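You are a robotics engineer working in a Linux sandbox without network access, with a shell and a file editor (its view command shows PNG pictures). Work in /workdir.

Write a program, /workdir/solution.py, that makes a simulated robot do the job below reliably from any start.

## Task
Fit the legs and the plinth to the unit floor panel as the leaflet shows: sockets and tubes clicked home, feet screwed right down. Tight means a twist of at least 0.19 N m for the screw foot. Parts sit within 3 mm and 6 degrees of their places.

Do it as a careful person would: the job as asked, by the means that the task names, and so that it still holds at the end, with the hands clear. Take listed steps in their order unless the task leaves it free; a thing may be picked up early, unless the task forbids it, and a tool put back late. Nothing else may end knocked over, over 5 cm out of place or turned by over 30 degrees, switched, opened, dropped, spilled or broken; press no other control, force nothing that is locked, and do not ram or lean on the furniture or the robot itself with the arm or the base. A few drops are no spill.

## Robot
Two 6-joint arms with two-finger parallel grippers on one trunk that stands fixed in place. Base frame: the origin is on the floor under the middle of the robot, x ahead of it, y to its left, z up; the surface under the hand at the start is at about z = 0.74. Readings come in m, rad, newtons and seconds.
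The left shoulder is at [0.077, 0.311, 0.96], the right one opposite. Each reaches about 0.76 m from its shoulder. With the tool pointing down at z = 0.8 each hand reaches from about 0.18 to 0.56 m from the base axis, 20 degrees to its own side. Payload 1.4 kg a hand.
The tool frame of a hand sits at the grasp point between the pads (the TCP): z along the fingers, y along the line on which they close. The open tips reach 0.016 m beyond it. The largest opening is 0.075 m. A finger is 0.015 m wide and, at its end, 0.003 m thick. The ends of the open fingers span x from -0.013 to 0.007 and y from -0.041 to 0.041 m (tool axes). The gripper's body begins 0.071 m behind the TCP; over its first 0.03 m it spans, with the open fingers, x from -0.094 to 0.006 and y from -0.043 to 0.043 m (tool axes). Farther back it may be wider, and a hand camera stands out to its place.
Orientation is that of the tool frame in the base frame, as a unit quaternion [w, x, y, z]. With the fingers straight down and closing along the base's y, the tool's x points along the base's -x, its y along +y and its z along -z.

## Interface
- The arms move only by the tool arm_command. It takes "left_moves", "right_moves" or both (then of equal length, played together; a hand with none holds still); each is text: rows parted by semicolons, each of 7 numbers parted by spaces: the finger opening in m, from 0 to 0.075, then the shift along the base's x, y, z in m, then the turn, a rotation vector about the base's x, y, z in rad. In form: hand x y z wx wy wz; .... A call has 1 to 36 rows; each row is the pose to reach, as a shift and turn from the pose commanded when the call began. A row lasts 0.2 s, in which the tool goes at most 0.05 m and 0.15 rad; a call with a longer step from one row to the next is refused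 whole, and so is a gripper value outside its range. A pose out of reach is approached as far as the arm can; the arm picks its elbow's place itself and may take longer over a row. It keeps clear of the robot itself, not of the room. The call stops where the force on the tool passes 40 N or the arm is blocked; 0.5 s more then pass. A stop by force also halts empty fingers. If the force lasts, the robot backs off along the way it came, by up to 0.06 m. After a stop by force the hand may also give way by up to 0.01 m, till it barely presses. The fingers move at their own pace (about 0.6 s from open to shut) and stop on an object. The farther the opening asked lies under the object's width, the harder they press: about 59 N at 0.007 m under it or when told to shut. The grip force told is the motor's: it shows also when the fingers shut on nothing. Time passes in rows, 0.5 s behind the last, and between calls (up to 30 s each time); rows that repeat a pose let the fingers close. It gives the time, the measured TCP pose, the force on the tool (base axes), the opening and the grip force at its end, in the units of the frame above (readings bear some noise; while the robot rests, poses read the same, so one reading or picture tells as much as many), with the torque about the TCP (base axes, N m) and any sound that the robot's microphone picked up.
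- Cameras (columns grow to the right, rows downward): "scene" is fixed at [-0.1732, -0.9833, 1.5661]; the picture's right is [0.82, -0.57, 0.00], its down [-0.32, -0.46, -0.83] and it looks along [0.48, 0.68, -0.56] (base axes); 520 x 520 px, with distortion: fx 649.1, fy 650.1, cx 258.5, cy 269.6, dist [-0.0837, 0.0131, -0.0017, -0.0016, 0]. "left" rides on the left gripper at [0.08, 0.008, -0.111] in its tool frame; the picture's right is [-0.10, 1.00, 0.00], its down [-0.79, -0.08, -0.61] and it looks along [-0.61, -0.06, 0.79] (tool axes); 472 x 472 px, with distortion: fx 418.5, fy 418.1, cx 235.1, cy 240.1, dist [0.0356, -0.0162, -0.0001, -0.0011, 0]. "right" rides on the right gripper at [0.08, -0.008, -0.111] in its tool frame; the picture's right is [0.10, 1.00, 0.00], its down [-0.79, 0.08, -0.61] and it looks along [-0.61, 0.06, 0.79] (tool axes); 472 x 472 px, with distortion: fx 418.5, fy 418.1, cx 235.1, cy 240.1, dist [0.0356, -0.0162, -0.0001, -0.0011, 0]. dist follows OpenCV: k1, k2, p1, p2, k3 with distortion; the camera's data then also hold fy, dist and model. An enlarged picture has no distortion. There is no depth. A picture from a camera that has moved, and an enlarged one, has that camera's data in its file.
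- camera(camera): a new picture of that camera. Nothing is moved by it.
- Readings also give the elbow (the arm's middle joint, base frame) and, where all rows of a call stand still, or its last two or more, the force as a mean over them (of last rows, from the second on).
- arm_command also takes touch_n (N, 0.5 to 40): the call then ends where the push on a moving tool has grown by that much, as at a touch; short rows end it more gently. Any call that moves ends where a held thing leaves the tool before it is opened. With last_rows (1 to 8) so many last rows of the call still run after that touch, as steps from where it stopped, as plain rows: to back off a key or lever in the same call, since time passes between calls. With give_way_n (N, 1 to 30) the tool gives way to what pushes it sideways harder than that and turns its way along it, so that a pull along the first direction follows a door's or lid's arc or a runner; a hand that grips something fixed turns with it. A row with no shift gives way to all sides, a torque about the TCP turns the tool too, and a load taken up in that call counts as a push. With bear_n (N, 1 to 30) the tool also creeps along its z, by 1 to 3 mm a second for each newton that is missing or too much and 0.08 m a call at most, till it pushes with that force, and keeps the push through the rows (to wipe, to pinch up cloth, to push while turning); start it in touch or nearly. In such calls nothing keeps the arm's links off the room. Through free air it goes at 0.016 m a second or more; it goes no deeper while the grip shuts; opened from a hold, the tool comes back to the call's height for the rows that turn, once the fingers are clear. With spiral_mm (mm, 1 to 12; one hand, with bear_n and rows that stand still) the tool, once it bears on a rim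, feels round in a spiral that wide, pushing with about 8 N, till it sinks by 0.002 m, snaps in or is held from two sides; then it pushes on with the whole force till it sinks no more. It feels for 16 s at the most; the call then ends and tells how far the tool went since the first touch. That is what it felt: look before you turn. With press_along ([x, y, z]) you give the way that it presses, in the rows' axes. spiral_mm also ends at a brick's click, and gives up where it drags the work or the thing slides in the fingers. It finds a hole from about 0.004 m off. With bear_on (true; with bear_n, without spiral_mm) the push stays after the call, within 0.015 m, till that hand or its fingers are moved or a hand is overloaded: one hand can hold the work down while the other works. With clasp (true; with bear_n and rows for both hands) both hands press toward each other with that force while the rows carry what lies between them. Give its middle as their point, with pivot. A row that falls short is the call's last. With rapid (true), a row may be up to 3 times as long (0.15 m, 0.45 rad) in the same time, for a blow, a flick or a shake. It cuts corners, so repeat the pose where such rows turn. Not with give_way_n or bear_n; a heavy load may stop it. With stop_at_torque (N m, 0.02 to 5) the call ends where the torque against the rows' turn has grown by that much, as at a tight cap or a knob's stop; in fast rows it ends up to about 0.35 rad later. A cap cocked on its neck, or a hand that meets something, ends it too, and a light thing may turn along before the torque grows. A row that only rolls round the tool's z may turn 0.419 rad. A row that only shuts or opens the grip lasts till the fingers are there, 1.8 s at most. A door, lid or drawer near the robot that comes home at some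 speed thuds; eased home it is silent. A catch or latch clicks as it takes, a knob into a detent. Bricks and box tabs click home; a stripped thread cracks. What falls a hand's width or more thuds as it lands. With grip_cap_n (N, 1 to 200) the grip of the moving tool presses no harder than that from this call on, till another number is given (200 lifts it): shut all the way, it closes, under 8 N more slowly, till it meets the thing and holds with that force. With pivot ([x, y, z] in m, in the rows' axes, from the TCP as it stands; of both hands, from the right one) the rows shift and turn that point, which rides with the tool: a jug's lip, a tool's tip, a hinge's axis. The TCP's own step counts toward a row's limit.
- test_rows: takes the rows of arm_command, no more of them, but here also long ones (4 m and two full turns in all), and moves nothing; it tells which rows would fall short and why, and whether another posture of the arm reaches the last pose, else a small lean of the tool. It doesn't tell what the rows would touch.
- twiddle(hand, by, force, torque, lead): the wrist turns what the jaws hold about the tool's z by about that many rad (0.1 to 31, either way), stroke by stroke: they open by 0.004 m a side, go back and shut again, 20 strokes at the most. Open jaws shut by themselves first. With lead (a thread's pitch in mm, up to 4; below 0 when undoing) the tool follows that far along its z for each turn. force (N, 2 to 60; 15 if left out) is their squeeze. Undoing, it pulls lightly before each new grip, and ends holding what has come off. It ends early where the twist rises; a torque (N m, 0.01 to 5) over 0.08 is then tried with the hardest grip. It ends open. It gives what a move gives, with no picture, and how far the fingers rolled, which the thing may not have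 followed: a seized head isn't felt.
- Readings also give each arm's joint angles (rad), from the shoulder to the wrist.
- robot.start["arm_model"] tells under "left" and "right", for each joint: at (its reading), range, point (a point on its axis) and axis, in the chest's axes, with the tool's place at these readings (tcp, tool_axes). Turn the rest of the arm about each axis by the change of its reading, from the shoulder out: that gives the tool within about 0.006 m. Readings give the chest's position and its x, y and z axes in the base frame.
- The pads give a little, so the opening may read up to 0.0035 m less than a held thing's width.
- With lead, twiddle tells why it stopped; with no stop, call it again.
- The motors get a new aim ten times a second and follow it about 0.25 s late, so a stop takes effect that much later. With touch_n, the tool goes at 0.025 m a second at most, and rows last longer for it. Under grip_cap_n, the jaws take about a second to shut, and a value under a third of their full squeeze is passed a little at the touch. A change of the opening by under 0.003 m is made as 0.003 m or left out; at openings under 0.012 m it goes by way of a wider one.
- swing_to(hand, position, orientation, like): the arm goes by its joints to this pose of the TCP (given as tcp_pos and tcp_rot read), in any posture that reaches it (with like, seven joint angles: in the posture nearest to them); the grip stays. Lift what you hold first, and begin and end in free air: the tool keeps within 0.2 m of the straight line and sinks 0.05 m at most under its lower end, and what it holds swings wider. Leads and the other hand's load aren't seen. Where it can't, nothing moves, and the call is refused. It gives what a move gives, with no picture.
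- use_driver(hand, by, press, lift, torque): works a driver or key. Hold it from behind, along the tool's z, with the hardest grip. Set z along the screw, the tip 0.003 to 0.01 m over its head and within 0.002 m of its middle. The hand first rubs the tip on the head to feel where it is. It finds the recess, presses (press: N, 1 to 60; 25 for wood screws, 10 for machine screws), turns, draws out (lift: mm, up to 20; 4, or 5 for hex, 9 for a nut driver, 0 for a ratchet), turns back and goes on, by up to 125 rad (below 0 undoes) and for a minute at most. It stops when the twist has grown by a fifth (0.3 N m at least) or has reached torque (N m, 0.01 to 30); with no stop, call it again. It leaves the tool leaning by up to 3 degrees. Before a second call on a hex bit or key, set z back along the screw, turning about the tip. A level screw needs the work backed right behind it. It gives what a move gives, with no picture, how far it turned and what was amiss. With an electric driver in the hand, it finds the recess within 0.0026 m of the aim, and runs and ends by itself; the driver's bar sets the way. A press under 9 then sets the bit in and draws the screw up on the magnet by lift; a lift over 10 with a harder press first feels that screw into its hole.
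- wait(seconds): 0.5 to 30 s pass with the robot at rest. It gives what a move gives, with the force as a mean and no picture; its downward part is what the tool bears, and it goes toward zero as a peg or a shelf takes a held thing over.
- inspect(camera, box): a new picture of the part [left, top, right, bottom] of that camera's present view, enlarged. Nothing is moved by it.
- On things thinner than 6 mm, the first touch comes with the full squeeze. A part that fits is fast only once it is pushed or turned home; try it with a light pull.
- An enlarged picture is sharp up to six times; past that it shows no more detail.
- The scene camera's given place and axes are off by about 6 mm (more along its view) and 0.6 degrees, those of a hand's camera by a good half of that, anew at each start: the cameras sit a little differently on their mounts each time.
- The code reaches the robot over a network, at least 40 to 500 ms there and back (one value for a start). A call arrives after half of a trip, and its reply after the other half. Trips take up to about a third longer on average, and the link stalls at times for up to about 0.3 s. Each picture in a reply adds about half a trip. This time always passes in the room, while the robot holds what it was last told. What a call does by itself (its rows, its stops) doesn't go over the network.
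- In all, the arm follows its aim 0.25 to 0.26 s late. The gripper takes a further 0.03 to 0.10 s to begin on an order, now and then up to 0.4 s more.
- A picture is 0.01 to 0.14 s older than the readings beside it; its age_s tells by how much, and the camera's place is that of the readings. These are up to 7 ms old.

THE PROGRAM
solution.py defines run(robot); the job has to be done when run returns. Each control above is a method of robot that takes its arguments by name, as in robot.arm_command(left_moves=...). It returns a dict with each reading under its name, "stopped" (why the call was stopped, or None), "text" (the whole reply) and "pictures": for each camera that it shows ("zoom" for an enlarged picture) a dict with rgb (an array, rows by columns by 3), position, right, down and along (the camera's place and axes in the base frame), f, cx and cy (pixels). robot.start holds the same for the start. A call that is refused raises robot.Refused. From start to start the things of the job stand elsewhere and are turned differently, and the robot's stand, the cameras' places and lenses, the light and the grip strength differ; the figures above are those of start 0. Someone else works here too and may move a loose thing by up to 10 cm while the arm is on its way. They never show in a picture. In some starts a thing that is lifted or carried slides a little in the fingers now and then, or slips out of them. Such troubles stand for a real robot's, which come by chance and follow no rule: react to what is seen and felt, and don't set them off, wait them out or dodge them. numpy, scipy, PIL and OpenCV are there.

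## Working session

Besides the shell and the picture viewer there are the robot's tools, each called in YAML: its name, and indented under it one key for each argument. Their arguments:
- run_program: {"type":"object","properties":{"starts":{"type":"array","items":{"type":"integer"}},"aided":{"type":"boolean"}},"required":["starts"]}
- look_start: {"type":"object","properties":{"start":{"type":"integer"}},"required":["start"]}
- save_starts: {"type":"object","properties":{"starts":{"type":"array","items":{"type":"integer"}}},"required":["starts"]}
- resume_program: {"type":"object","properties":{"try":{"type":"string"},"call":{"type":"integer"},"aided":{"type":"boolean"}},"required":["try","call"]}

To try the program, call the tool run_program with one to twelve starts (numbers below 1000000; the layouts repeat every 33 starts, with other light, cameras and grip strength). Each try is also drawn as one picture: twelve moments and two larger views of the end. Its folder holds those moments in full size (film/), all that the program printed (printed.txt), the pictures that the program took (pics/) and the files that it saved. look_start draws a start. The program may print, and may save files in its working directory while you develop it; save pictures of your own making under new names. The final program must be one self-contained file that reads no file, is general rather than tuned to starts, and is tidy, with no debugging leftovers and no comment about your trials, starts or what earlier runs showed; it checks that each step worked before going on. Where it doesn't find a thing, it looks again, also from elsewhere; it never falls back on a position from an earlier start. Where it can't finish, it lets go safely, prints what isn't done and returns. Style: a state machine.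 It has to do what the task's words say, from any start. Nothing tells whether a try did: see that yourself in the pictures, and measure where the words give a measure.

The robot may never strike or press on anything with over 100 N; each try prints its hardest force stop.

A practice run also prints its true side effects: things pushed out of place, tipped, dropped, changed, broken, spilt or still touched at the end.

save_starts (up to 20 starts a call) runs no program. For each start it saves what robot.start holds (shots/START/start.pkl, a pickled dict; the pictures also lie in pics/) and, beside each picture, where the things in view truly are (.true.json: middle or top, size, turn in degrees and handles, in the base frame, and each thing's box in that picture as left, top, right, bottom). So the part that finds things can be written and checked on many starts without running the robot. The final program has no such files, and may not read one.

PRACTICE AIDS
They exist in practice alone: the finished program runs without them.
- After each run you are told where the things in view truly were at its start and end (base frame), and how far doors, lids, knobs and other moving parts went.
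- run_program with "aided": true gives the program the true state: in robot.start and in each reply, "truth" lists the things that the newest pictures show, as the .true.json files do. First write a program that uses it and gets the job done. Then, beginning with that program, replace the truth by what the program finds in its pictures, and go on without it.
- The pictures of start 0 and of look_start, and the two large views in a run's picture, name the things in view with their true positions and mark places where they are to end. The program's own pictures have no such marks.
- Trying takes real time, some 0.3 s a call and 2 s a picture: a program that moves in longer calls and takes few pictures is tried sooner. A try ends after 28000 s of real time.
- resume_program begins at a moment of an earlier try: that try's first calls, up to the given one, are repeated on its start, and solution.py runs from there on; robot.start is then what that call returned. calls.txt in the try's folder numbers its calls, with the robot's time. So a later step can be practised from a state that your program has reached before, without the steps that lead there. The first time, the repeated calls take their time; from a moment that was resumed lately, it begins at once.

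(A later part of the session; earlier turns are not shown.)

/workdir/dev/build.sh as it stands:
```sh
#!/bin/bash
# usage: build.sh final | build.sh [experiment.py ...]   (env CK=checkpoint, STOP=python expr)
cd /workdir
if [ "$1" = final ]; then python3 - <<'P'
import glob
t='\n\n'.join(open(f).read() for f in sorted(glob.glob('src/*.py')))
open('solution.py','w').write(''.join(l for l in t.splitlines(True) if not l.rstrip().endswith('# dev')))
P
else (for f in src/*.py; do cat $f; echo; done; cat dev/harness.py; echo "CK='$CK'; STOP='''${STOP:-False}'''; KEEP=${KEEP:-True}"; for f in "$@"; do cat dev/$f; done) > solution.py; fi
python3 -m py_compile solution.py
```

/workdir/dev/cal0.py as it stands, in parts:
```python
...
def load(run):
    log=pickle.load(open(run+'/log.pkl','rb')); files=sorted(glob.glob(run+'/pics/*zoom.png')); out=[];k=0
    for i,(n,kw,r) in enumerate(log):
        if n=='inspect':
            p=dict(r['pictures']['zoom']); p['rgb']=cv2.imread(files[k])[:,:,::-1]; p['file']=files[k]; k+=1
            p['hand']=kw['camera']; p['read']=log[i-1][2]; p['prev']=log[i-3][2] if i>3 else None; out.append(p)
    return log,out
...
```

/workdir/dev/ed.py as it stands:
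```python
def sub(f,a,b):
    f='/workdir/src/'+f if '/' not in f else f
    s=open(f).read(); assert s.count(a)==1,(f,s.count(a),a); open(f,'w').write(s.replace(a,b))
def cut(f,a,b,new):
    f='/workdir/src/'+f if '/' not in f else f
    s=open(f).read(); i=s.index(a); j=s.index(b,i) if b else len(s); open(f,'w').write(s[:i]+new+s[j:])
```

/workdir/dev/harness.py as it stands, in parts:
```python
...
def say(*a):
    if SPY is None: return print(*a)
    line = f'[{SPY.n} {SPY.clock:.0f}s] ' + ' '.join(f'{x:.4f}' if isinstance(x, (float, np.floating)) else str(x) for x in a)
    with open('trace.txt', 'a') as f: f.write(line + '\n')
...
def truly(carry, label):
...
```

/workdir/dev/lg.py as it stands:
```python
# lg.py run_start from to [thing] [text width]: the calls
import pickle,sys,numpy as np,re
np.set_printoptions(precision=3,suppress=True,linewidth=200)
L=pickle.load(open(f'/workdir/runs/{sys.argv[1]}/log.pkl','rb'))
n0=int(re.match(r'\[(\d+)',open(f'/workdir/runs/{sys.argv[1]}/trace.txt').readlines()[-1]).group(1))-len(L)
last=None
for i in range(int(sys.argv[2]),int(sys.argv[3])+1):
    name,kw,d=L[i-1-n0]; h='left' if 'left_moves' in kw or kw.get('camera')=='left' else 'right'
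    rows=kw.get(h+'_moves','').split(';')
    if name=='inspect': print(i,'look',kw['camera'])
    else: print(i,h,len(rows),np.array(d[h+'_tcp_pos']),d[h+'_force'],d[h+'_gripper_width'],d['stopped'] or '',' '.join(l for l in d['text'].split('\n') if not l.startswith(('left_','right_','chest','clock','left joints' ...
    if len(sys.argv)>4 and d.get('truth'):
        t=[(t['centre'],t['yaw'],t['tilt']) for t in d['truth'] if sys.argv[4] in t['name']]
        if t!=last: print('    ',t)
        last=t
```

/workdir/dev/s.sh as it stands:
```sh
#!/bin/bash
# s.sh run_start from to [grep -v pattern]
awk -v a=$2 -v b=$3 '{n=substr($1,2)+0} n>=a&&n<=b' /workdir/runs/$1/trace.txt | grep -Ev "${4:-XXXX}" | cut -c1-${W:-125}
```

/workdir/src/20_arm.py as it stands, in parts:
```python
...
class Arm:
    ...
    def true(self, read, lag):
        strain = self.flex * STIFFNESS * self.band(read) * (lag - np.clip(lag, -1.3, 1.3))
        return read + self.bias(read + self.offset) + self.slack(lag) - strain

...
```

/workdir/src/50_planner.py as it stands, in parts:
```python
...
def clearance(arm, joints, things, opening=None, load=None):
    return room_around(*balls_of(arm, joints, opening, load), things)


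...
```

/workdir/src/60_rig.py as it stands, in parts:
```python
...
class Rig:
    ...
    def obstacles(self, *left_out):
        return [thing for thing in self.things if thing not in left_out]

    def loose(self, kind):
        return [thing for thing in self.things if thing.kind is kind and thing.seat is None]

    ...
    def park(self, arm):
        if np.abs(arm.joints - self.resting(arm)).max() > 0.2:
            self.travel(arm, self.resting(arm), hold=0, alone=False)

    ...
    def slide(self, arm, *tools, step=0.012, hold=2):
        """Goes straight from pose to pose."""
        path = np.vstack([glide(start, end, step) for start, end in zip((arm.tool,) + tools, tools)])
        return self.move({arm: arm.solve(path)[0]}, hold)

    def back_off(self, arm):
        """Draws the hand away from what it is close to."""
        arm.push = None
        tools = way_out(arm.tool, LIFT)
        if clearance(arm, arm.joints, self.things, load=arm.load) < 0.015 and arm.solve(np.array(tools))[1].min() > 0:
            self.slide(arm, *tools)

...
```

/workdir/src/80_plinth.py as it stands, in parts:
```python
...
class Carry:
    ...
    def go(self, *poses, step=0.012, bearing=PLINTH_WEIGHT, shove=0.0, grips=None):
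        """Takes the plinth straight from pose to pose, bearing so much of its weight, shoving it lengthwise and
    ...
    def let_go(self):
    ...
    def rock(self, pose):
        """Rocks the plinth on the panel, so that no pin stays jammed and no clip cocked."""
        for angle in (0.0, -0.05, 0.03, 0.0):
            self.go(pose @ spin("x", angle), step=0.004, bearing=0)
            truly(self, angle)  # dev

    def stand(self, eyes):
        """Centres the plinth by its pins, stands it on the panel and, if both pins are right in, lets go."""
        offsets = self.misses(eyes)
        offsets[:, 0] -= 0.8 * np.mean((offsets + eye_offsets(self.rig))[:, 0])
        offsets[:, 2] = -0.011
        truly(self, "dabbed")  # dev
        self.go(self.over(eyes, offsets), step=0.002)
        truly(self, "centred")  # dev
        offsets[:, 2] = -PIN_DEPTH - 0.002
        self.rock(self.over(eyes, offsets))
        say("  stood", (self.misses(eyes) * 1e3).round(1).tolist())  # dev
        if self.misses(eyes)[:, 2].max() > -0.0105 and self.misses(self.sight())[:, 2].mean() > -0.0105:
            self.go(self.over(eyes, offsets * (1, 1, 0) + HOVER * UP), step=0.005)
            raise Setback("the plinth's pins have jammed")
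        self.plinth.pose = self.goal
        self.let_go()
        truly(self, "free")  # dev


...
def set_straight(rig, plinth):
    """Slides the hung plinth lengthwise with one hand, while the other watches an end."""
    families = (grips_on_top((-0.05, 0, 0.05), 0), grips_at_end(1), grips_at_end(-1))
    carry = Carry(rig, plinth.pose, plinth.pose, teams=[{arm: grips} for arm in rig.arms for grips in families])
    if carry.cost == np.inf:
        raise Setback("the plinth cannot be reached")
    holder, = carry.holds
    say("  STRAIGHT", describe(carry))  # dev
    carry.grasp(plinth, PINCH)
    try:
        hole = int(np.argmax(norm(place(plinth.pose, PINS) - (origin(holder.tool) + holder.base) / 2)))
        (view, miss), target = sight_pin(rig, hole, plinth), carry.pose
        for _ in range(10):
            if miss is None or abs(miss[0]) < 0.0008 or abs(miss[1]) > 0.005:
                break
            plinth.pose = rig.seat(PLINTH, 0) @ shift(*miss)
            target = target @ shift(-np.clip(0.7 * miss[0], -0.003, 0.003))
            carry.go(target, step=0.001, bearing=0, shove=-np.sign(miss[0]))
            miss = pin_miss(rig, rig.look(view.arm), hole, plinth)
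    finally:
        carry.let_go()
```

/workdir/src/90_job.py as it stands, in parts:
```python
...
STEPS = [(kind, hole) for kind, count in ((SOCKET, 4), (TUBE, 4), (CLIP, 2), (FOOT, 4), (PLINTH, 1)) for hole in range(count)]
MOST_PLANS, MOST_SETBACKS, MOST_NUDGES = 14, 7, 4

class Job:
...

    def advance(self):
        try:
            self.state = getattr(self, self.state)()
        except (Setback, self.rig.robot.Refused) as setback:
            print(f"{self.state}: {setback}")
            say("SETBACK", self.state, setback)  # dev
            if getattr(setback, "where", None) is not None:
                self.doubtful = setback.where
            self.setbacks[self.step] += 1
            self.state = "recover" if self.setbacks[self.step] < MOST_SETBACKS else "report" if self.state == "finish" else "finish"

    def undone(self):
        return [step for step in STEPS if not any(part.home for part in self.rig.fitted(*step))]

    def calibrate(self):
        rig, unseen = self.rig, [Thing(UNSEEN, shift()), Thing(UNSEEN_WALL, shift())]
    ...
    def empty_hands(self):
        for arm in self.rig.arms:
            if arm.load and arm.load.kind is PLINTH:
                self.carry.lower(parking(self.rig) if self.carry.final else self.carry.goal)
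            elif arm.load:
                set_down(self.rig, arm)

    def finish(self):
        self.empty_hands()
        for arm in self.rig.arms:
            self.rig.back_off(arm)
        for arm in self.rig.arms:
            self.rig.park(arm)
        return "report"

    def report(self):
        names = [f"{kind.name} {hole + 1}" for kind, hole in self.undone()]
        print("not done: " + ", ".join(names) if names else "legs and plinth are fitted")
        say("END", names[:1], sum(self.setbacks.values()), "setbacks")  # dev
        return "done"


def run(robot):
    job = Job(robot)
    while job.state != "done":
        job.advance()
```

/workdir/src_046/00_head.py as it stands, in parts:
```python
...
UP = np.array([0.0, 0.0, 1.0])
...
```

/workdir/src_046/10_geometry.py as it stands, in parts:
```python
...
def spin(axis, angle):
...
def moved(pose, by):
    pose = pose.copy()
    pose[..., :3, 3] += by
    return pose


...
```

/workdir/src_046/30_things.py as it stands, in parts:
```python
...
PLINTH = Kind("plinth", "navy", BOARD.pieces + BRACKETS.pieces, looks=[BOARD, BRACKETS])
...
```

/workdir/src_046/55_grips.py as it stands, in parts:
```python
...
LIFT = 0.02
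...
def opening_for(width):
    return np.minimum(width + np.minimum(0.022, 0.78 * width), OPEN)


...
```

```bash
cd /workdir; W=150 dev/s.sh 048_start78 900 1110 "board|settle|carried|  leg" | head -70
```

```text
[920 1850s]   eyes [ 0.4 -0.7  0.5 -1.2  0.5] [1.6 0.7 0.9 1.3 1.2] pins off [[2.8, 7.5, 9.6], [2.6, 7.3, 11.4]]
[921 1850s]   TRUE short navy plinth [ 0.2  5.9 25. ] yaw 0 tilt 1 panel [0.461, -0.045] -9.0000
[924 1859s]   eyes [ 0.5 -0.2  1.   0.   0. ] [1.8 0.9 0.9 5.  5. ] pins off [[-3.0, 2.6, 7.6], [-3.1, 2.5, 7.5]]
[925 1859s]   TRUE short navy plinth [-2.3  2.5 21. ] yaw 0 tilt 1 panel [0.461, -0.045] -9.0000
[930 1875s]   peck 0 [0. 0.] [[-2.6, 0.0, -12.5], [-2.8, 0.3, -15.4]] [ True  True]
[932 1875s]   TRULY dabbed [-0.   0.9 -0. ] tilt 0 | clip0 z0 yaw -3 tilt 0 | clip1 z0 yaw -2 tilt 0
[935 1876s]   TRULY centred [-0.   0.9 -0. ] tilt 0 | clip0 z0 yaw -3 tilt 0 | clip1 z0 yaw -2 tilt 0
[938 1878s]   TRULY 0.0000 [ 0.9  1.  -0. ] tilt 0 | clip0 z0 yaw -3 tilt 0 | clip1 z0 yaw -2 tilt 0
[941 1880s]   TRULY -0.0500 [0.6 3.  1. ] tilt 3 | clip0 z0 yaw -1 tilt 1 | clip1 z0 yaw -2 tilt 0
[944 1882s]   TRULY 0.0300 [ 0.3 -1.1 -0. ] tilt 2 | clip0 z0 yaw -1 tilt 0 | clip1 z0 yaw -2 tilt 0
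[947 1884s]   TRULY 0.0000 [ 1.1  0.  -0. ] tilt 0 | clip0 z0 yaw -1 tilt 0 | clip1 z0 yaw -2 tilt 0
[947 1884s]   stood [[1.5, -0.7, -14.1], [1.4, -0.4, -14.5]]
[949 1887s]   ! arm_command None | left hand out of reach, approached as far as the arm can: row 1 (row 1: the arm can't take that pose from this post
[952 1889s]   TRULY free [ 1.1  0.  -0. ] tilt 0 | clip0 z0 yaw -1 tilt 0 | clip1 z0 yaw -2 tilt 0
[956 1898s]   pin 0 right [ 1.8 -0.6  0. ] [ 0.1 -0.2 -0.1] 215 0.7800
[957 1898s]   TRUE short navy plinth [ 1.1 -0.  -0. ] yaw 0 tilt 0 panel [0.461, -0.045] -9.0000
[960 1904s]   pin 1 right [ 2.6 -0.8  0. ] [ 0.6 -0.5  2. ] 167 0.8500
[961 1904s]   TRUE short navy plinth [ 1.1 -0.  -0. ] yaw 0 tilt 0 panel [0.461, -0.045] -9.0000
[964 1912s]   clip 0 -0.5000 29.0000 29.0000 18.0000
[965 1912s]   TRUE plinth clip [-0.7 -0.8  0. ] yaw -1 tilt 0 panel [0.461, -0.045] -9.0000
[968 1917s]   clip 1 -1.5000 32.0000 32.0000 38.0000
[969 1917s]   TRUE plinth clip [-0.4  0.2  0. ] yaw -2 tilt 0 panel [0.461, -0.045] -9.0000
[969 1917s]   STRAIGHT left x-0.15 h0.111 t40 m0>0 blind0.0 cost 0.7 z0.76 rest
[974 1932s]   shut [(0.0159, 0.016, array([-0., -1., -1., -1.,  0., -5.]))]
[975 1933s]   clasped [(0.0159, array([-0., -1., -1., -1.,  0., -5.]))]
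[978 1939s]   pin 1 right [ 2.   0.7 -0. ] [ 1.1 -0.2  0.3] 137 0.7800
[979 1939s]   TRUE short navy plinth [ 1.1 -0.  -0. ] yaw 0 tilt 0 panel [0.461, -0.045] -9.0000
[982 1941s]   pin 1 right [ 1.7  0.8 -0. ] [ 1.  -0.   0.3] 136 0.7800
[983 1941s]   TRUE short navy plinth [ 1.1 -0.  -0. ] yaw 0 tilt 0 panel [0.461, -0.045] -9.0000
[986 1943s]   pin 1 right [-0.9  0.6 -0. ] [1.2 0.1 0.1] 137 0.8200
[987 1943s]   TRUE short navy plinth [-0.9 -0.3 -0. ] yaw 0 tilt 0 panel [0.461, -0.045] -9.0000
[990 1945s]   pin 1 right [-1.1  0.5 -0. ] [1.3 0.1 0.1] 136 0.8000
[991 1945s]   TRUE short navy plinth [-0.9 -0.3 -0. ] yaw 0 tilt 0 panel [0.461, -0.045] -9.0000
[994 1947s]   pin 1 right [-0.8  0.1 -0. ] [ 1.4 -0.   0. ] 139 0.8200
[995 1947s]   TRUE short navy plinth [-0.9 -0.3 -0. ] yaw 0 tilt 0 panel [0.461, -0.045] -9.0000
[1002 1961s]   pin 0 right [ 0.1  1.3 -0. ] [ 0.2 -0.3 -0.3] 187 0.8900
[1003 1961s]   TRUE short navy plinth [-0.9 -0.3 -0. ] yaw 0 tilt 0 panel [0.461, -0.045] -9.0000
[1006 1966s]   pin 1 right [ 0.6  0.5 -0. ] [0.4 0.3 0. ] 101 0.9100
[1007 1966s]   TRUE short navy plinth [-0.9 -0.3 -0. ] yaw 0 tilt 0 panel [0.461, -0.045] -9.0000
[1010 1973s]   clip 0 -0.4000 37.0000 37.0000 28.0000
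[1011 1973s]   TRUE plinth clip [-0.6 -0.8  0. ] yaw -1 tilt 0 panel [0.461, -0.045] -9.0000
[1014 1977s]   clip 1 -1.3000 40.5000 40.5000 31.5000
[1015 1977s]   TRUE plinth clip [-0.4  0.2  0. ] yaw -2 tilt 0 panel [0.461, -0.045] -9.0000
[1016 1982s] END [] 0 setbacks
[1016 1982s] cpu 30.3678
```

```bash
cd /workdir && grep -H "SETBACK" runs/046_start{69,70,74,81,89,91,92,95,98}/trace.txt | sed 's/runs.046_start//; s/.trace.txt:/ /' | cut -c1-130; W=170 dev/s.sh 046_start81 825 860 | head -50
```

```text
69 [270 471s] SETBACK take the tube is not where it was
69 [393 716s] SETBACK choose no tube is in sight
70 [846 1673s] SETBACK check_plinth the plinth is not at its seat with its pins in the eyes
81 [850 1690s] SETBACK take_plinth a part slipped out of the left hand
89 [772 1500s] SETBACK choose no foot is in sight
91 [194 346s] SETBACK take the socket is not where it was
98 [151 277s] SETBACK insert a part slipped out of the right hand
98 [800 1614s] SETBACK take the foot was missed
98 [854 1738s] SETBACK take the foot was missed
[826 1641s]   leg 1 [-1.6 -0.1 -0.1 11.7 -1.9  0. ] 269 0.8500
[826 1641s]   clip 1 -0.4000 0.8200 94 [27. 29.] 94
[827 1641s]   TRUE plinth clip [-0.1 -1.   0. ] yaw -1 tilt 0 panel [0.494, -0.099] -90.0000
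[829 1647s]   relocate plinth [ -1.  -1.  -0.  -8. -13.  -8.] 165 0.9400
[829 1647s] CARRY right x0.13 h0.098 t76 m55>25 blind0.5 | left x-0.14 h0.110 t80 m45>30 blind0.7 cost 15.1 z0.80 final
[832 1656s]   board right [ 0.  4. -1.  2. 11. -2.] 79 0.9200
[834 1662s]   board left [ 5. -2. -0.  4.  3. 18.] 60 0.9400
[842 1675s]   shut [(0.0492, 0.0483, array([ 0., -4., -1., -0., -2., -6.])), (0.0385, 0.0381, array([  2.,  -1.,   4.,  -5., -17.,  -7.]))]
[843 1676s]   ! arm_command stopped in row 1 (left hand): the held thing left the tool; the commanded pose is now the measured one | stopped in row 1 (left hand): the hel
[843 1676s]   clasped [(0.0488, array([  1., -10.,  -1.,  -3.,  -6., -13.])), (0.0381, array([ -2., -11.,   6.,  -4., -21., -24.]))]
[845 1678s]   TRUE short navy plinth [0.6 9.1 0.5] yaw 4 tilt 0 panel [0.494, -0.099] -90.0000
[847 1683s]   carried [0.0355, 0.0352] [ 2.  4.  3. 36. -2. -5.]
[848 1685s]   carried [0.0337, 0.0322] [ 1.  2.  2. 61. -2. -0.]
[849 1687s]   carried [0.0314, 0.0303] [-1.  1.  2. 53. -1.  9.]
[850 1690s]   ! arm_command stopped in row 5 (right hand): the held thing left the tool; the commanded pose is now the measured one | stopped in row 5 (right hand): the h
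[850 1690s] SETBACK take_plinth a part slipped out of the left hand
[852 1696s]   settle [ -0.2   5.5  20.   58.9 -53.7  -0. ] [0.0281, 0.0]
[853 1697s]   settle [ -1.3   2.4   3.6  12.  -11.2  -2.1] [0.0281, 0.0]
[854 1698s]   settle [-1.7 -0.8 -0.9 -8.9  6.1  9.3] [0.0281, 0.0]
[856 1702s]   settle [ 11.6  -8.1  16.4 -76.7 -52.3  25. ] [0.0285, 0.0]
[857 1704s]   settle [   8.6  -14.    13.1 -121.1  -39.3   42.4] [0.0281, 0.0]
[858 1706s]   settle [ 10.  -12.8  17.5 -98.6 -58.6  40.1] [0.0281, 0.0]
```

```bash
cd /workdir && python3 dev/lg.py 046_start81 842 864 navy 150 | cut -c1-150 | head -70; grep -h "CARRY" runs/046*/trace.txt | cut -c1-140
```

```text
842 left 1 [0.761 0.048 0.85 ] [10.2, -1.5, 0.7] 0.0385  
     [([0.763, -0.089, 0.801], -86.0, 5)]
843 left 4 [0.757 0.038 0.85 ] [0.0, 0.6, 0.0] 0.0381 stopped in row 1 (left hand): the held thing left the tool; the commanded pose is now the measur
     [([0.766, -0.097, 0.8], -86.0, 0)]
844 left 4 [0.756 0.04  0.851] [-0.2, 5.0, -0.8] 0.0363  
     [([0.766, -0.094, 0.8], -86.0, 0)]
845 look right
846 left 15 [0.755 0.042 0.903] [-2.5, 5.4, -5.1] 0.0355  
     [([0.764, -0.092, 0.847], -86.0, 1)]
847 left 5 [0.743 0.049 0.918] [14.8, 0.8, -4.7] 0.0352  
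     [([0.744, -0.09, 0.864], -87.0, 3)]
848 left 5 [0.723 0.045 0.919] [13.9, 1.8, -3.9] 0.0322  
     [([0.723, -0.095, 0.863], -87.0, 5)]
849 left 5 [0.703 0.045 0.918] [6.3, 2.8, -4.1] 0.0303  
     [([0.702, -0.097, 0.862], -87.0, 5)]
850 left 5 [0.683 0.029 0.941] [1.3, 0.0, -0.6] 0.0056 stopped in row 5 (right hand): the held thing left the tool; the commanded pose is now the meas
     [([0.686, -0.078, 0.828], -83.0, 1)]
851 left 4 [0.677 0.033 0.976] [-1.2, -0.2, -2.8] 0.0  
     [([0.687, -0.078, 0.828], -83.0, 0)]
852 left 18 [0.596 0.044 0.957] [7.0, -2.4, -1.9] 0.0  
853 left 4 [0.6   0.047 0.934] [-6.3, 0.7, 1.5] 0.0  
854 left 3 [0.601 0.046 0.926] [-6.4, 1.7, 1.6] 0.0  
855 left 3 [0.604 0.046 0.93 ] [-6.7, 0.7, 1.5] 0.0  
856 left 12 [0.605 0.044 0.882] [-2.3, 0.0, 2.3] 0.0  
857 left 6 [0.6   0.041 0.874] [-0.6, 0.6, -3.9] 0.0  
858 left 6 [0.599 0.039 0.883] [-1.6, 0.8, -2.3] 0.0  
859 left 5 [0.595 0.047 0.877] [-6.3, 1.2, 1.4] 0.0  
860 left 11 [0.588 0.05  0.849] [-6.5, 3.3, 1.9] 0.0  
861 left 4 [0.588 0.05  0.849] [-3.6, 1.3, 0.7] 0.0  
862 left 1 [0.587 0.05  0.849] [-2.0, 0.7, 0.6] 0.0318  
863 right 7 [ 0.578 -0.222  0.914] [4.7, 1.2, -3.3] 0.044  
864 left 7 [0.578 0.076 0.887] [5.9, -1.3, -2.6] 0.0318  
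[956 1926s] CARRY right x0.14 h0.098 t76 m45>25 blind0.5 | left x-0.15 h0.090 t56 m5>5 blind0.0 cost 7.5 z0.80 final
[788 1576s] CARRY right x0.15 h0.087 t64 m20>20 blind0.2 | left x-0.15 h0.069 t60 m20>20 blind0.2 cost 4.0 z0.80 final
[909 1788s] CARRY right x0.15 h0.069 t60 m10>10 blind0.0 | left x-0.15 h0.069 t60 m15>15 blind0.0 cost 2.7 z0.80 final
[882 1923s] CARRY right x0.15 h0.069 t60 m25>25 blind0.2 | left x-0.15 h0.087 t64 m20>20 blind0.2 cost 4.3 z0.80 final
[835 1645s] CARRY right x0.14 h0.077 t64 m35>35 blind0.2 | left x-0.15 h0.100 t72 m25>25 blind0.3 cost 5.6 z0.91 rest
[885 1775s] CARRY left x-0.01 h0.109 t35 m0>0 blind1.0 cost 5.1 z0.91 final
[1001 2055s] CARRY left x-0.01 h0.110 t20 m0>0 blind1.0 cost 4.9 z0.80 final
[1138 2331s] CARRY left x-0.01 h0.110 t20 m0>0 blind1.0 cost 4.8 z0.80 final
[1246 2541s] CARRY left x-0.01 h0.110 t20 m0>0 blind1.0 cost 4.8 z0.80 final
[829 1647s] CARRY right x0.13 h0.098 t76 m55>25 blind0.5 | left x-0.14 h0.110 t80 m45>30 blind0.7 cost 15.1 z0.80 final
[924 1825s] CARRY right x0.14 h0.085 t72 m35>25 blind0.2 | left x-0.15 h0.067 t64 m15>15 blind0.0 cost 5.8 z0.80 final
[920 1832s] CARRY right x0.15 h0.077 t64 m25>25 blind0.2 | left x-0.15 h0.086 t68 m10>10 blind0.0 cost 3.9 z0.80 final
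[929 1858s] CARRY right x0.14 h0.077 t64 m45>25 blind0.2 | left x-0.15 h0.069 t60 m5>5 blind0.0 cost 6.8 z0.80 final
[799 1592s] CARRY right x0.15 h0.090 t56 m5>5 blind0.0 | left x-0.14 h0.076 t68 m45>25 blind0.2 cost 6.8 z0.80 final
[887 1856s] CARRY right x0.15 h0.086 t68 m25>25 blind0.2 | left x-0.14 h0.077 t64 m30>30 blind0.2 cost 4.8 z0.91 rest
[936 1985s] CARRY left x-0.01 h0.110 t20 m0>0 blind1.0 cost 4.8 z0.91 final
[1081 2297s] CARRY left x-0.00 h0.111 t10 m0>0 blind1.0 cost 4.7 z0.80 final
[1246 2642s] CARRY left x-0.00 h0.111 t10 m0>0 blind1.0 cost 4.7 z0.80 final
[1335 2836s] CARRY left x-0.00 h0.111 t10 m0>0 blind1.0 cost 4.7 z0.80 rest
[1395 2951s] CARRY left x-0.00 h0.111 t10 m0>0 blind1.0 cost 4.7 z0.80 rest
[929 1947s] CARRY right x0.15 h0.087 t64 m20>20 blind0.2 | left x-0.14 h0.085 t72 m30>30 blind0.2 cost 4.8 z0.80 final
[992 2054s] CARRY right x0.15 h0.087 t64 m15>15 blind0.2 | left x-0.14 h0.085 t72 m30>30 blind0.2 cost 4.5 z0.80 final
```

```bash
cd /workdir && for d in runs/*start{15,24,48,81}; do echo "$d: $(grep -E 'CARRY|SETBACK (take_p|hang|check_p)|END' $d/trace.txt | sed -e 's/^[^]]*] //' -e 's/ blind[0-9.]*//g' | cut -c1-90 | paste -sd';' | cut -c1-420)"; done; grep -n "stand" src/45_finding.py; python3 - <<'E'
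import json,glob
for s in (15,24,3,19):
    f=glob.glob(f'/workdir/shots/{s}/pics/*scene*.true.json')
    t=json.load(open(f[0])); t=t if isinstance(t,list) else t.get('things',t)
    for x in t:
        if 'plinth' in x['name'] and 'clip' not in x['name'] or 'panel' in x['name']: print(s,{k:x[k] for k in x if k not in('box',)})
E
```

```text
runs/020_start15: 
runs/031_start15: CARRY ['right h0.112 t80 m55', 'left h0.113 t76 m45'] False 9.8000;SETBACK take_plinth the plinth was missed;END ['plinth 1'] 8 setbacks
runs/035_start15: CARRY ['right h0.111 t84 m50', 'left h0.111 t84 m40'] False 9.7000;SETBACK take_plinth the plinth has shifted in the fingers;SETBACK take_plinth the plinth cannot be brought to its seat;SETBACK take_plinth the plinth cannot be brought to its seat;SETBACK take_plinth the plinth cannot be brought to its seat;SETBACK take_plinth the plinth cannot be brought to its seat;CARRY ['right h0.111 t84 m55', 'left h0.111 t84 m30
runs/*start24: 
runs/039_start48: CARRY right x0.13 h0.098 t76 m55>30 | left x-0.14 h0.110 t80 m45>30 cost 15.8 z0.80 final;END [] 1 setbacks
runs/046_start81: CARRY right x0.13 h0.098 t76 m55>25 | left x-0.14 h0.110 t80 m45>30 cost 15.1 z0.80 final;SETBACK take_plinth a part slipped out of the left hand;CARRY right x0.14 h0.085 t72 m35>25 | left x-0.15 h0.067 t64 m15>15 cost 5.8 z0.80 final;END [] 1 setbacks
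22:                boards.append(Thing(Kind("stand", "wood", [Piece((-x, x), (-y, y), (-22, 11))]), pose))
32:    """The things that may hide the point in the view or be taken for what stands there."""
15 {'name': 'unit floor panel', 'centre': [0.495, -0.1, 0.749], 'size': [0.3, 0.23, 0.018], 'yaw': -90.0, 'tilt': 0, 'foot_top_z': [0.74, 0.758]}
15 {'name': 'short navy plinth', 'centre': [0.758, -0.09, 0.8], 'size': [0.3, 0.031, 0.12], 'yaw': -86.0, 'tilt': 0, 'foot_top_z': [0.74, 0.86]}
24 {'name': 'unit floor panel', 'centre': [0.395, 0.05, 0.749], 'size': [0.3, 0.23, 0.018], 'yaw': -90.0, 'tilt': 0, 'foot_top_z': [0.74, 0.758]}
24 {'name': 'short navy plinth', 'centre': [0.652, 0.123, 0.8], 'size': [0.3, 0.031, 0.12], 'yaw': -90.0, 'tilt': 0, 'foot_top_z': [0.74, 0.86]}
3 {'name': 'unit floor panel', 'centre': [0.424, -0.099, 0.749], 'size': [0.3, 0.23, 0.018], 'yaw': -93.0, 'tilt': 0, 'foot_top_z': [0.74, 0.758]}
3 {'name': 'short navy plinth', 'centre': [0.652, -0.041, 0.805], 'size': [0.3, 0.031, 0.12], 'yaw': -69.0, 'tilt': 0, 'foot_top_z': [0.745, 0.865]}
19 {'name': 'unit floor panel', 'centre': [0.545, -0.05, 0.749], 'size': [0.3, 0.23, 0.018], 'yaw': -90.0, 'tilt': 0, 'foot_top_z': [0.74, 0.758]}
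19 {'name': 'short navy plinth', 'centre': [0.711, -0.035, 0.805], 'size': [0.3, 0.031, 0.12], 'yaw': -85.0, 'tilt': 0, 'foot_top_z': [0.745, 0.865]}grep: runs/*start24/trace.txt: No such file or directory
```

```bash
cd /workdir && W=170 dev/s.sh 046_start98 785 860 | head -40; W=200 dev/s.sh 046_start69 268 310 | head; grep -h "survey" runs/046_start{69,89}/trace.txt | cut -c1-250; cat src/45_finding.py
```

```text
[785 1571s]   TRUE screw foot [-0.   0.4  0.2] yaw 3 tilt 0 panel [0.475, 0.057] -87.0000
[785 1571s] MOVE foot 3 right [ 0.66 -0.18  0.76] 59 tilt 22 ('rest', array([ 0.34, -0.28,  0.75]), 59) 8.6000
[788 1597s]   relocate foot [  2.  -4.   0.   6.  -8. 177.] 55 0.6600
[796 1609s]   reach [-0.3  0.3 -2.3  5.5  2.3 -1.3]
[797 1610s]   shut 0.0241 [-0.9  0.  -3.   6.1  4.  -4.2] [11.2  4.6  0.4]
[800 1614s] SETBACK take the foot was missed
[805 1629s]   find_panel 2 [-0.4  1.3  0.   0.   0.  -6.3] [np.float64(0.92), np.float64(0.85)]
[843 1696s]   former [('foot', np.float64(0.47))]
[843 1696s] survey 18 0 missing [('foot', 59)]
[843 1696s] MOVE foot 3 right [ 0.66 -0.18  0.76] 59 tilt 27 ('rest', array([ 0.34, -0.28,  0.75]), 59) 7.6000
[846 1724s]   relocate foot [  1.   3.  -0.  -1.   1. -18.] 53 0.6400
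[850 1730s]   reach [-0.8 -1.  -1.3 -3.5  5.5  1.7]
[851 1733s]   shut 0.0000 [ 1.3  1.7 10.3  4.2 -5.5  4.7] [-4.6 -2.5 -0.6]
[854 1738s] SETBACK take the foot was missed
[859 1752s]   find_panel 2 [ 0.8 -1.7  0.   0.   0.   5.2] [np.float64(0.91), np.float64(0.86)]
[270 471s]   relocate tube [-2.  0.  0. -1. -0. -8.] 53 0.3800
[270 471s] SETBACK take the tube is not where it was
[277 488s]   find_panel 2 [ 2.6  1.1  0.   0.   0.  -2.3] [np.float64(1.01), np.float64(0.96)]
[309 554s]   former [('tube', np.float64(0.05)), ('clip', np.float64(0.7))]
[309 554s] survey 15 1 missing [('clip', 0)]
[309 554s] MOVE tube 1 right [0.32 0.13 0.76] 89 tilt 39 ('rest', array([ 0.35, -0.29,  0.74]), 0) 2.0000
[116 191s] survey 56 0 missing [('plinth', 0), ('socket', 0), ('socket', 0), ('socket', 0), ('foot', 0), ('foot', 1), ('foot', 0), ('foot', 0), ('socket', 0), ('tube', 90), ('tube', 89), ('tube', 90), ('tube', 90), ('clip', 0), ('clip', 0)]
[309 554s] survey 15 1 missing [('clip', 0)]
[442 814s] survey 20 0 missing [('plinth', 0), ('foot', 0), ('foot', 1), ('foot', 0), ('foot', 0), ('clip', 0), ('clip', 0), ('tube', 90)]
[116 195s] survey 56 1 missing [('plinth', 0), ('socket', 0), ('socket', 0), ('socket', 0), ('socket', 0), ('tube', 90), ('foot', 0), ('foot', 0), ('foot', 0), ('tube', 91), ('tube', 90), ('tube', 89), ('clip', 0), ('clip', 0)]
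[819 1585s] survey 20 0 missing [('plinth', 0), ('foot', 0)]
# ---------------------------------------------------------------- finding the loose things

SEARCHES = {"navy": (0.007, (0.06,), [PLINTH]), "black": (0.0025, (0.018, 0.07), [SOCKET, TUBE, FOOT]),
            "grey": (0.002, (0.011,), [CLIP])}
CLIP_HOLE = Kind("hole", None, [Drum(15, 14, 16)])


def find_boards(views, area, panel):
    """The wooden holders beside the panel, as boxes."""
    table = Map(0.004, TABLE + 0.02, *area)
    beside = PANEL.pieces[0].distance(place(inverse(panel), table.points)) > 0.008
    wood = cv2.morphologyEx((beside & (table.wood(views) > 0.2)).astype(np.uint8), cv2.MORPH_OPEN, np.ones((3, 3)))
    boards = []
    for contour in cv2.findContours(wood, cv2.RETR_EXTERNAL, cv2.CHAIN_APPROX_SIMPLE)[0]:
        (column, row), (wide, long), angle = cv2.minAreaRect(contour)
        x, y = 500 * table.cell * (np.array([long, wide]) + 1)
        pose = shift(table.xs[0] + row * table.cell, table.ys[0] + column * table.cell, TABLE + 0.022) @ spin("z", -angle * DEG)
        if x * y > 400 and max(x, y) < 120 and pose[0, 3] < panel[0, 3] + 0.28:
            if min(x, y) > 55:
                boards.append(Thing(HOLDER, Fit(views, HOLDER, pose, [0.005, 0.005, 0, 0, 0, 0.03], (10, 6, 4, 3)).pose))
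            else:
                boards.append(Thing(Kind("stand", "wood", [Piece((-x, x), (-y, y), (-22, 11))]), pose))
    return boards


def past_edge(board, point):
    """How far outside the board's top the point lies, seen from above."""
    return np.max(np.abs(place(inverse(board.pose), point[None])[0, :2]) - board.kind.pieces[0].half[:2])


def in_front(things, view, point):
    """The things that may hide the point in the view or be taken for what stands there."""
    eye = origin(view.pose)
    before = point + (eye - point) * 0.03 / max(eye[2] - TABLE, 0.03)
    return [thing for thing in things if thing.kind.tone in ("black", "grey") or thing.kind is PLATFORM
            or thing.kind is PLINTH and norm(thing.middle - eye) < norm(point - eye) + 0.05
            or thing.kind.tone == "wood" and 0.015 < past_edge(thing, point) and past_edge(thing, before) < 0.015]


def spots_of(tone, views, area, things):
    """Points at which most views show that tone, the clearest first."""
    cell, heights, _ = SEARCHES[tone]
    spots = []
    for height in heights:
        table, total, count = Map(1.6 * cell, TABLE + height, *area), 0.0, 1.0
        for view in views:
            rgb, seen = table.lay(view, in_front(things, view, origin(view.pose)))
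            weight = seen * np.minimum(0.45 / norm(table.points - origin(view.pose)), 1.3) ** 3
            total, count = total + weight * view.evidence(rgb, tone), count + weight
        votes = (total / count).astype(np.float32)
        votes = cv2.GaussianBlur(np.maximum(votes, 0), (0, 0), 3.5 if tone == "grey" else 2)
        peaks = (votes == cv2.dilate(votes, np.ones((11, 11)))) & (votes > (0.3 if tone == "black" else 0.08))
        spots += list(zip(votes[peaks], table.points[peaks]))
    return [point for _, point in sorted(spots, key=lambda spot: -spot[0])]


def best_views(views, points, things, count=5):
    """The nearest views that show most of the points, from different sides."""
    solid, middle = [thing for thing in things if thing.kind is PLINTH], points.mean(0)
    shares = [view.would_show(view.pose, points, solid).mean() for view in views]
    chosen, rays = [], []
    for share, view in sorted(zip(shares, views), key=lambda pair: norm(middle - origin(pair[1].pose)) - 0.5 * pair[0]):
        ray = (middle - origin(view.pose)) / norm(middle - origin(view.pose))
        if len(chosen) < count and share > 0.4 and all(ray @ other < np.cos(8 * DEG) for other in rays):
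            chosen, rays = chosen + [view], rays + [ray]
    return chosen


def floors_at(point, things):
    """The heights of what a thing near the point may lie on: the table, or the top of a board."""
    floors, inside = [], False
    for board in (thing for thing in things if thing.kind.tone == "wood"):
        beyond = past_edge(board, point)
        floors, inside = floors + [board.pose[2, 3]] * int(beyond < 0.01), inside or beyond < -0.02
    return floors + [TABLE] * (not inside)


def guesses(kind, point, floors):
    """The ways in which a thing of that kind may lie at the point, each as a list of its turns."""
    for floor, tilt in itertools.product(floors, kind.rests):
        turns = {PLINTH: range(-150, 30, 5), CLIP: range(0, 360, 15)}.get(kind, [0])
        if tilt % 180:
            turns = range(0, 180, 12) if kind is TUBE else range(0, 360, 20)
        yield [Thing(kind, kind.resting(*point[:2], floor, turn * DEG, tilt * DEG)) for turn in turns]
        if floor > TABLE and not tilt and kind in (SOCKET, FOOT):
            yield [Thing(kind, kind.resting(*point[:2], floor - 2 * kind.pieces[0].half[2]))]


def freedom(thing, far=0.01):
    """How far a thing that lies still may be off its pose, for a Fit."""
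    turns = thing.kind.tone != "black" or 0.2 < lean_of(thing.pose) < np.pi - 0.2
    return [far, far, far / 5 * (thing.kind is not TUBE), 0.015, 0.015, 0.12 * turns]


def agreement(thing, views, things, unseen=0.0):
    """The share of a thing's outline that lies on edges in the views, each of which may be a little off.

    unseen: the share that is presumed where the views show next to nothing of it.
    """
    fits = [Fit([view], thing.kind, thing.pose, [0.004, 0.004, 0.002] + [0.01] * 3, (14, 8, 4, 3),
                in_front(things, view, thing.middle)) for view in views]
    shown = sum(fit.shown for fit in fits)
    return (sum(fit.matched for fit in fits) + unseen * max(80 - shown, 0)) / max(shown, 80)


def identify(tone, point, views, things):
    """The thing of that tone at the point, and how well it agrees with the views."""
    cell, _, kinds = SEARCHES[tone]
    views = best_views(views, point + cell * np.array(list(itertools.product((-6, 6), (-14, 0, 14), (0,)))), things)
    patch, layers = Map(cell, point[2], point, (48 * cell,) * 2), []
    for view in views:
        rgb, seen = patch.lay(view, in_front(things, view, point))
        layers.append(np.pad(seen * view.evidence(rgb, tone), 14).astype(np.float32))
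    leeway = np.ones((2 * round(0.005 / cell) + 1,) * 2)

    def matched(guess):
        scores = 0.0
        for view, layer in zip(views, layers):
            stencil = patch.shadow(view, [guess]).astype(np.float32)
            if guess.kind is CLIP:
                stencil *= 1 - patch.shadow(view, [Thing(CLIP_HOLE, guess.pose)])
            slant = (view.pose[2, 3] - point[2]) / norm(origin(view.pose) - point)
            own = slant * cv2.matchTemplate(layer, stencil, cv2.TM_CCORR)
            scores = scores + 0.2 * own + 0.8 * cv2.dilate(own, leeway)
        by = (np.array(np.unravel_index(np.argmax(scores), scores.shape)) - 14) * cell
        return scores.max(), Thing(guess.kind, moved(guess.pose, (*by, 0)))

    ranked = []
    for kind in kinds * (len(views) > 1):
        for turns in guesses(kind, point, floors_at(point, things)):
            ranked += sorted(map(matched, turns), key=lambda entry: -entry[0])[:1 + (len(kinds) == 1)]
    ranked.sort(key=lambda entry: -entry[0])
    best = (0.0, None)
    for score, thing in ranked[:5]:
        if score > max(0.85 * ranked[0][0], 30):
            near = [other for other in things if other.kind.tone == "black" and norm(other.middle - point) < 0.2]
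            reaches = (40, 30, 20, 14, 10, 6) if thing.kind is PLINTH else (10, 6)
            thing.pose = Fit(views, thing.kind, thing.pose, freedom(thing, 4 * cell), reaches, near).pose
            best = max(best, (agreement(thing, views, things) * score / ranked[0][0], thing), key=lambda b: b[0])
    return best


def overlaps(thing, things):
    points = place(thing.pose, np.array([piece.centre for piece in thing.kind.looks[0].pieces]))
    return any(piece.distance(place(inverse(other.pose), points)).min() < 0.006
               for other in things if other.kind.tone in ("black", "grey", "navy") for piece in other.kind.pieces)


def find_things(views, area, known, wanted, former, doubtful):
    """The things in an area (middle and half size) beside the known ones; wanted: at most so many of each kind.

    Of the former things, those that still show in their places are kept; one at the doubtful point must show clearly.
    """
    found = []

    def lacking(kind):
        return wanted[kind] > sum(thing.kind is kind for thing in found)

    def admit(quality, thing, least):
        if quality > least and lacking(thing.kind) and not overlaps(thing, known + found):
            found.append(thing)

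    qualities = [agreement(thing, best_views(views, place(thing.pose, thing.kind.skin), known), known, 0.4)
                 * (0.6 if doubtful is not None and norm(thing.middle - doubtful) < 0.04 else 1) for thing in former]
    say("  former", [(thing.kind.name, round(q, 2)) for q, thing in zip(qualities, former)])  # dev
    for quality, thing in zip(qualities, former):
        admit(quality, thing, 0.55)
    for tone, (_, _, kinds) in SEARCHES.items():
        for least in (0.75, 0.6, 0.3 if tone == "navy" else 0.42):
            for point in spots_of(tone, views, area, known + found)[:24] if any(map(lacking, kinds)) else ():
                if any(map(lacking, kinds)) and not overlaps(Thing(CLIP_HOLE, shift(*point - 0.015 * UP)), known + found):
                    admit(*identify(tone, point, views, known + found), least)
    for quality, thing in zip(qualities, former):
        admit(quality, thing, 0.22)
    return found


def tell_ends(tube, views, things):
    """Votes on which end of the tube is the open one, dark inside. Returns whether its pose had to be reversed."""
    inside = 0.004 * np.column_stack(grid(range(-2, 3), range(-2, 3), [0]))
    for view, (sign, length) in itertools.product(views, ((1, 0.1), (-1, 0.0))):
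        end = origin(tube.pose @ shift(z=length))
        ray = origin(view.pose) - end
        facing = sign * ray @ axis_of(tube.pose, "z") / norm(ray)
        if facing > 0.3 and view.would_show(view.pose, end[None], things)[0]:
            fit = Fit([view], TUBE, tube.pose, [0.004, 0.004, 0.002, 0.02, 0.02, 0.02], (14, 8, 4, 2))
            light = view.tones(view.sample(view.project(place(fit.pose @ shift(z=length), inside))[None]))[0]
            darkness = np.clip((0.13 - np.percentile(light, 30)) / 0.04, -0.5, 1)
            tube.vote += sign * darkness * facing / norm(ray) * (fit.share > 0.5)
    say("  ends", tube.middle.round(2), round(tube.vote, 1))  # dev
    reversed_ = tube.vote < 0
    if reversed_:
        tube.pose, tube.vote = tube.pose @ shift(z=0.1) @ spin("x", np.pi), -tube.vote
    return reversed_
```

```bash
cd /workdir && cat > /tmp/e.py <<'E'
exec(open('/workdir/dev/ed.py').read())
f='80_plinth.py'
sub(f,'''        for angle in (0.0, -0.05, 0.03, 0.0):
            self.go(pose @ spin("x", angle), step=0.004, bearing=0)
            truly(self, angle)  # dev
''','''        for angle in (0.0, -0.05, 0.025, 0.0):
            self.go(pose @ spin("x", angle), step=0.004, bearing=0)
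''')
sub(f,'''        truly(self, "centred")  # dev
''','')
sub(f,'''    finally:
        carry.let_go()
''','''    finally:
        carry.let_go()
    truly(carry, "nudged")  # dev
''')
open('/workdir/src/70_handling.py','a').write('''

def put_down_here(rig, arm):
    """Lowers the load onto whatever is below it, and lets go."""
    for _ in range(12):
        gap = clearance(arm, arm.joints, rig.obstacles(*rig.loose(PLINTH)), load=arm.load)
        if gap < 0.002 or rig.slide(arm, moved(arm.tool, -gap * UP), step=0.006)["stopped"]:
            break
    let_go(rig, arm, opening_for(arm.held_width), LIFT)
''')
f='90_job.py'
cut(f,'    def advance','    def undone','''    def advance(self):
        try:
            self.state = getattr(self, self.state)()
        except (Setback, self.rig.robot.Refused, ValueError, IndexError) as setback:
            print(f"{self.state}: {setback}")
            say("SETBACK", self.state, setback, "" if isinstance(setback, Setback) else traceback.format_exc())  # dev
            if getattr(setback, "where", None) is not None:
                self.doubtful = setback.where
            self.setbacks[self.step] += 1
            if self.state in CLOSING:
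                self.state = CLOSING[CLOSING.index(self.state) + 1]
            else:
                self.state = "recover" if self.setbacks[self.step] < MOST_SETBACKS else "finish"

''')
sub(f,'MOST_PLANS, MOST_SETBACKS, MOST_NUDGES = 14, 7, 4','''CLOSING = ["finish", "release", "withdraw", "report"]
MOST_PLANS, MOST_SETBACKS, MOST_NUDGES = 16, 9, 4''')
cut(f,'    def finish','    def report','''    def finish(self):
        self.empty_hands()
        return "withdraw"

    def release(self):
        for arm in self.rig.arms:
            if arm.load:
                put_down_here(self.rig, arm)
        return "withdraw"

    def withdraw(self):
        for arm in self.rig.arms:
            self.rig.back_off(arm)
        for arm in self.rig.arms:
            self.rig.park(arm)
        return "report"

''')
E
python3 /tmp/e.py; dev/build.sh; rm -rf src_049; cp -r src src_049; df -h /workdir | tail -1; du -sh cache runs
```

```text
/dev/vda        252G  8.5G   73G  11% /
2.5G	cache
2.0G	runs
```

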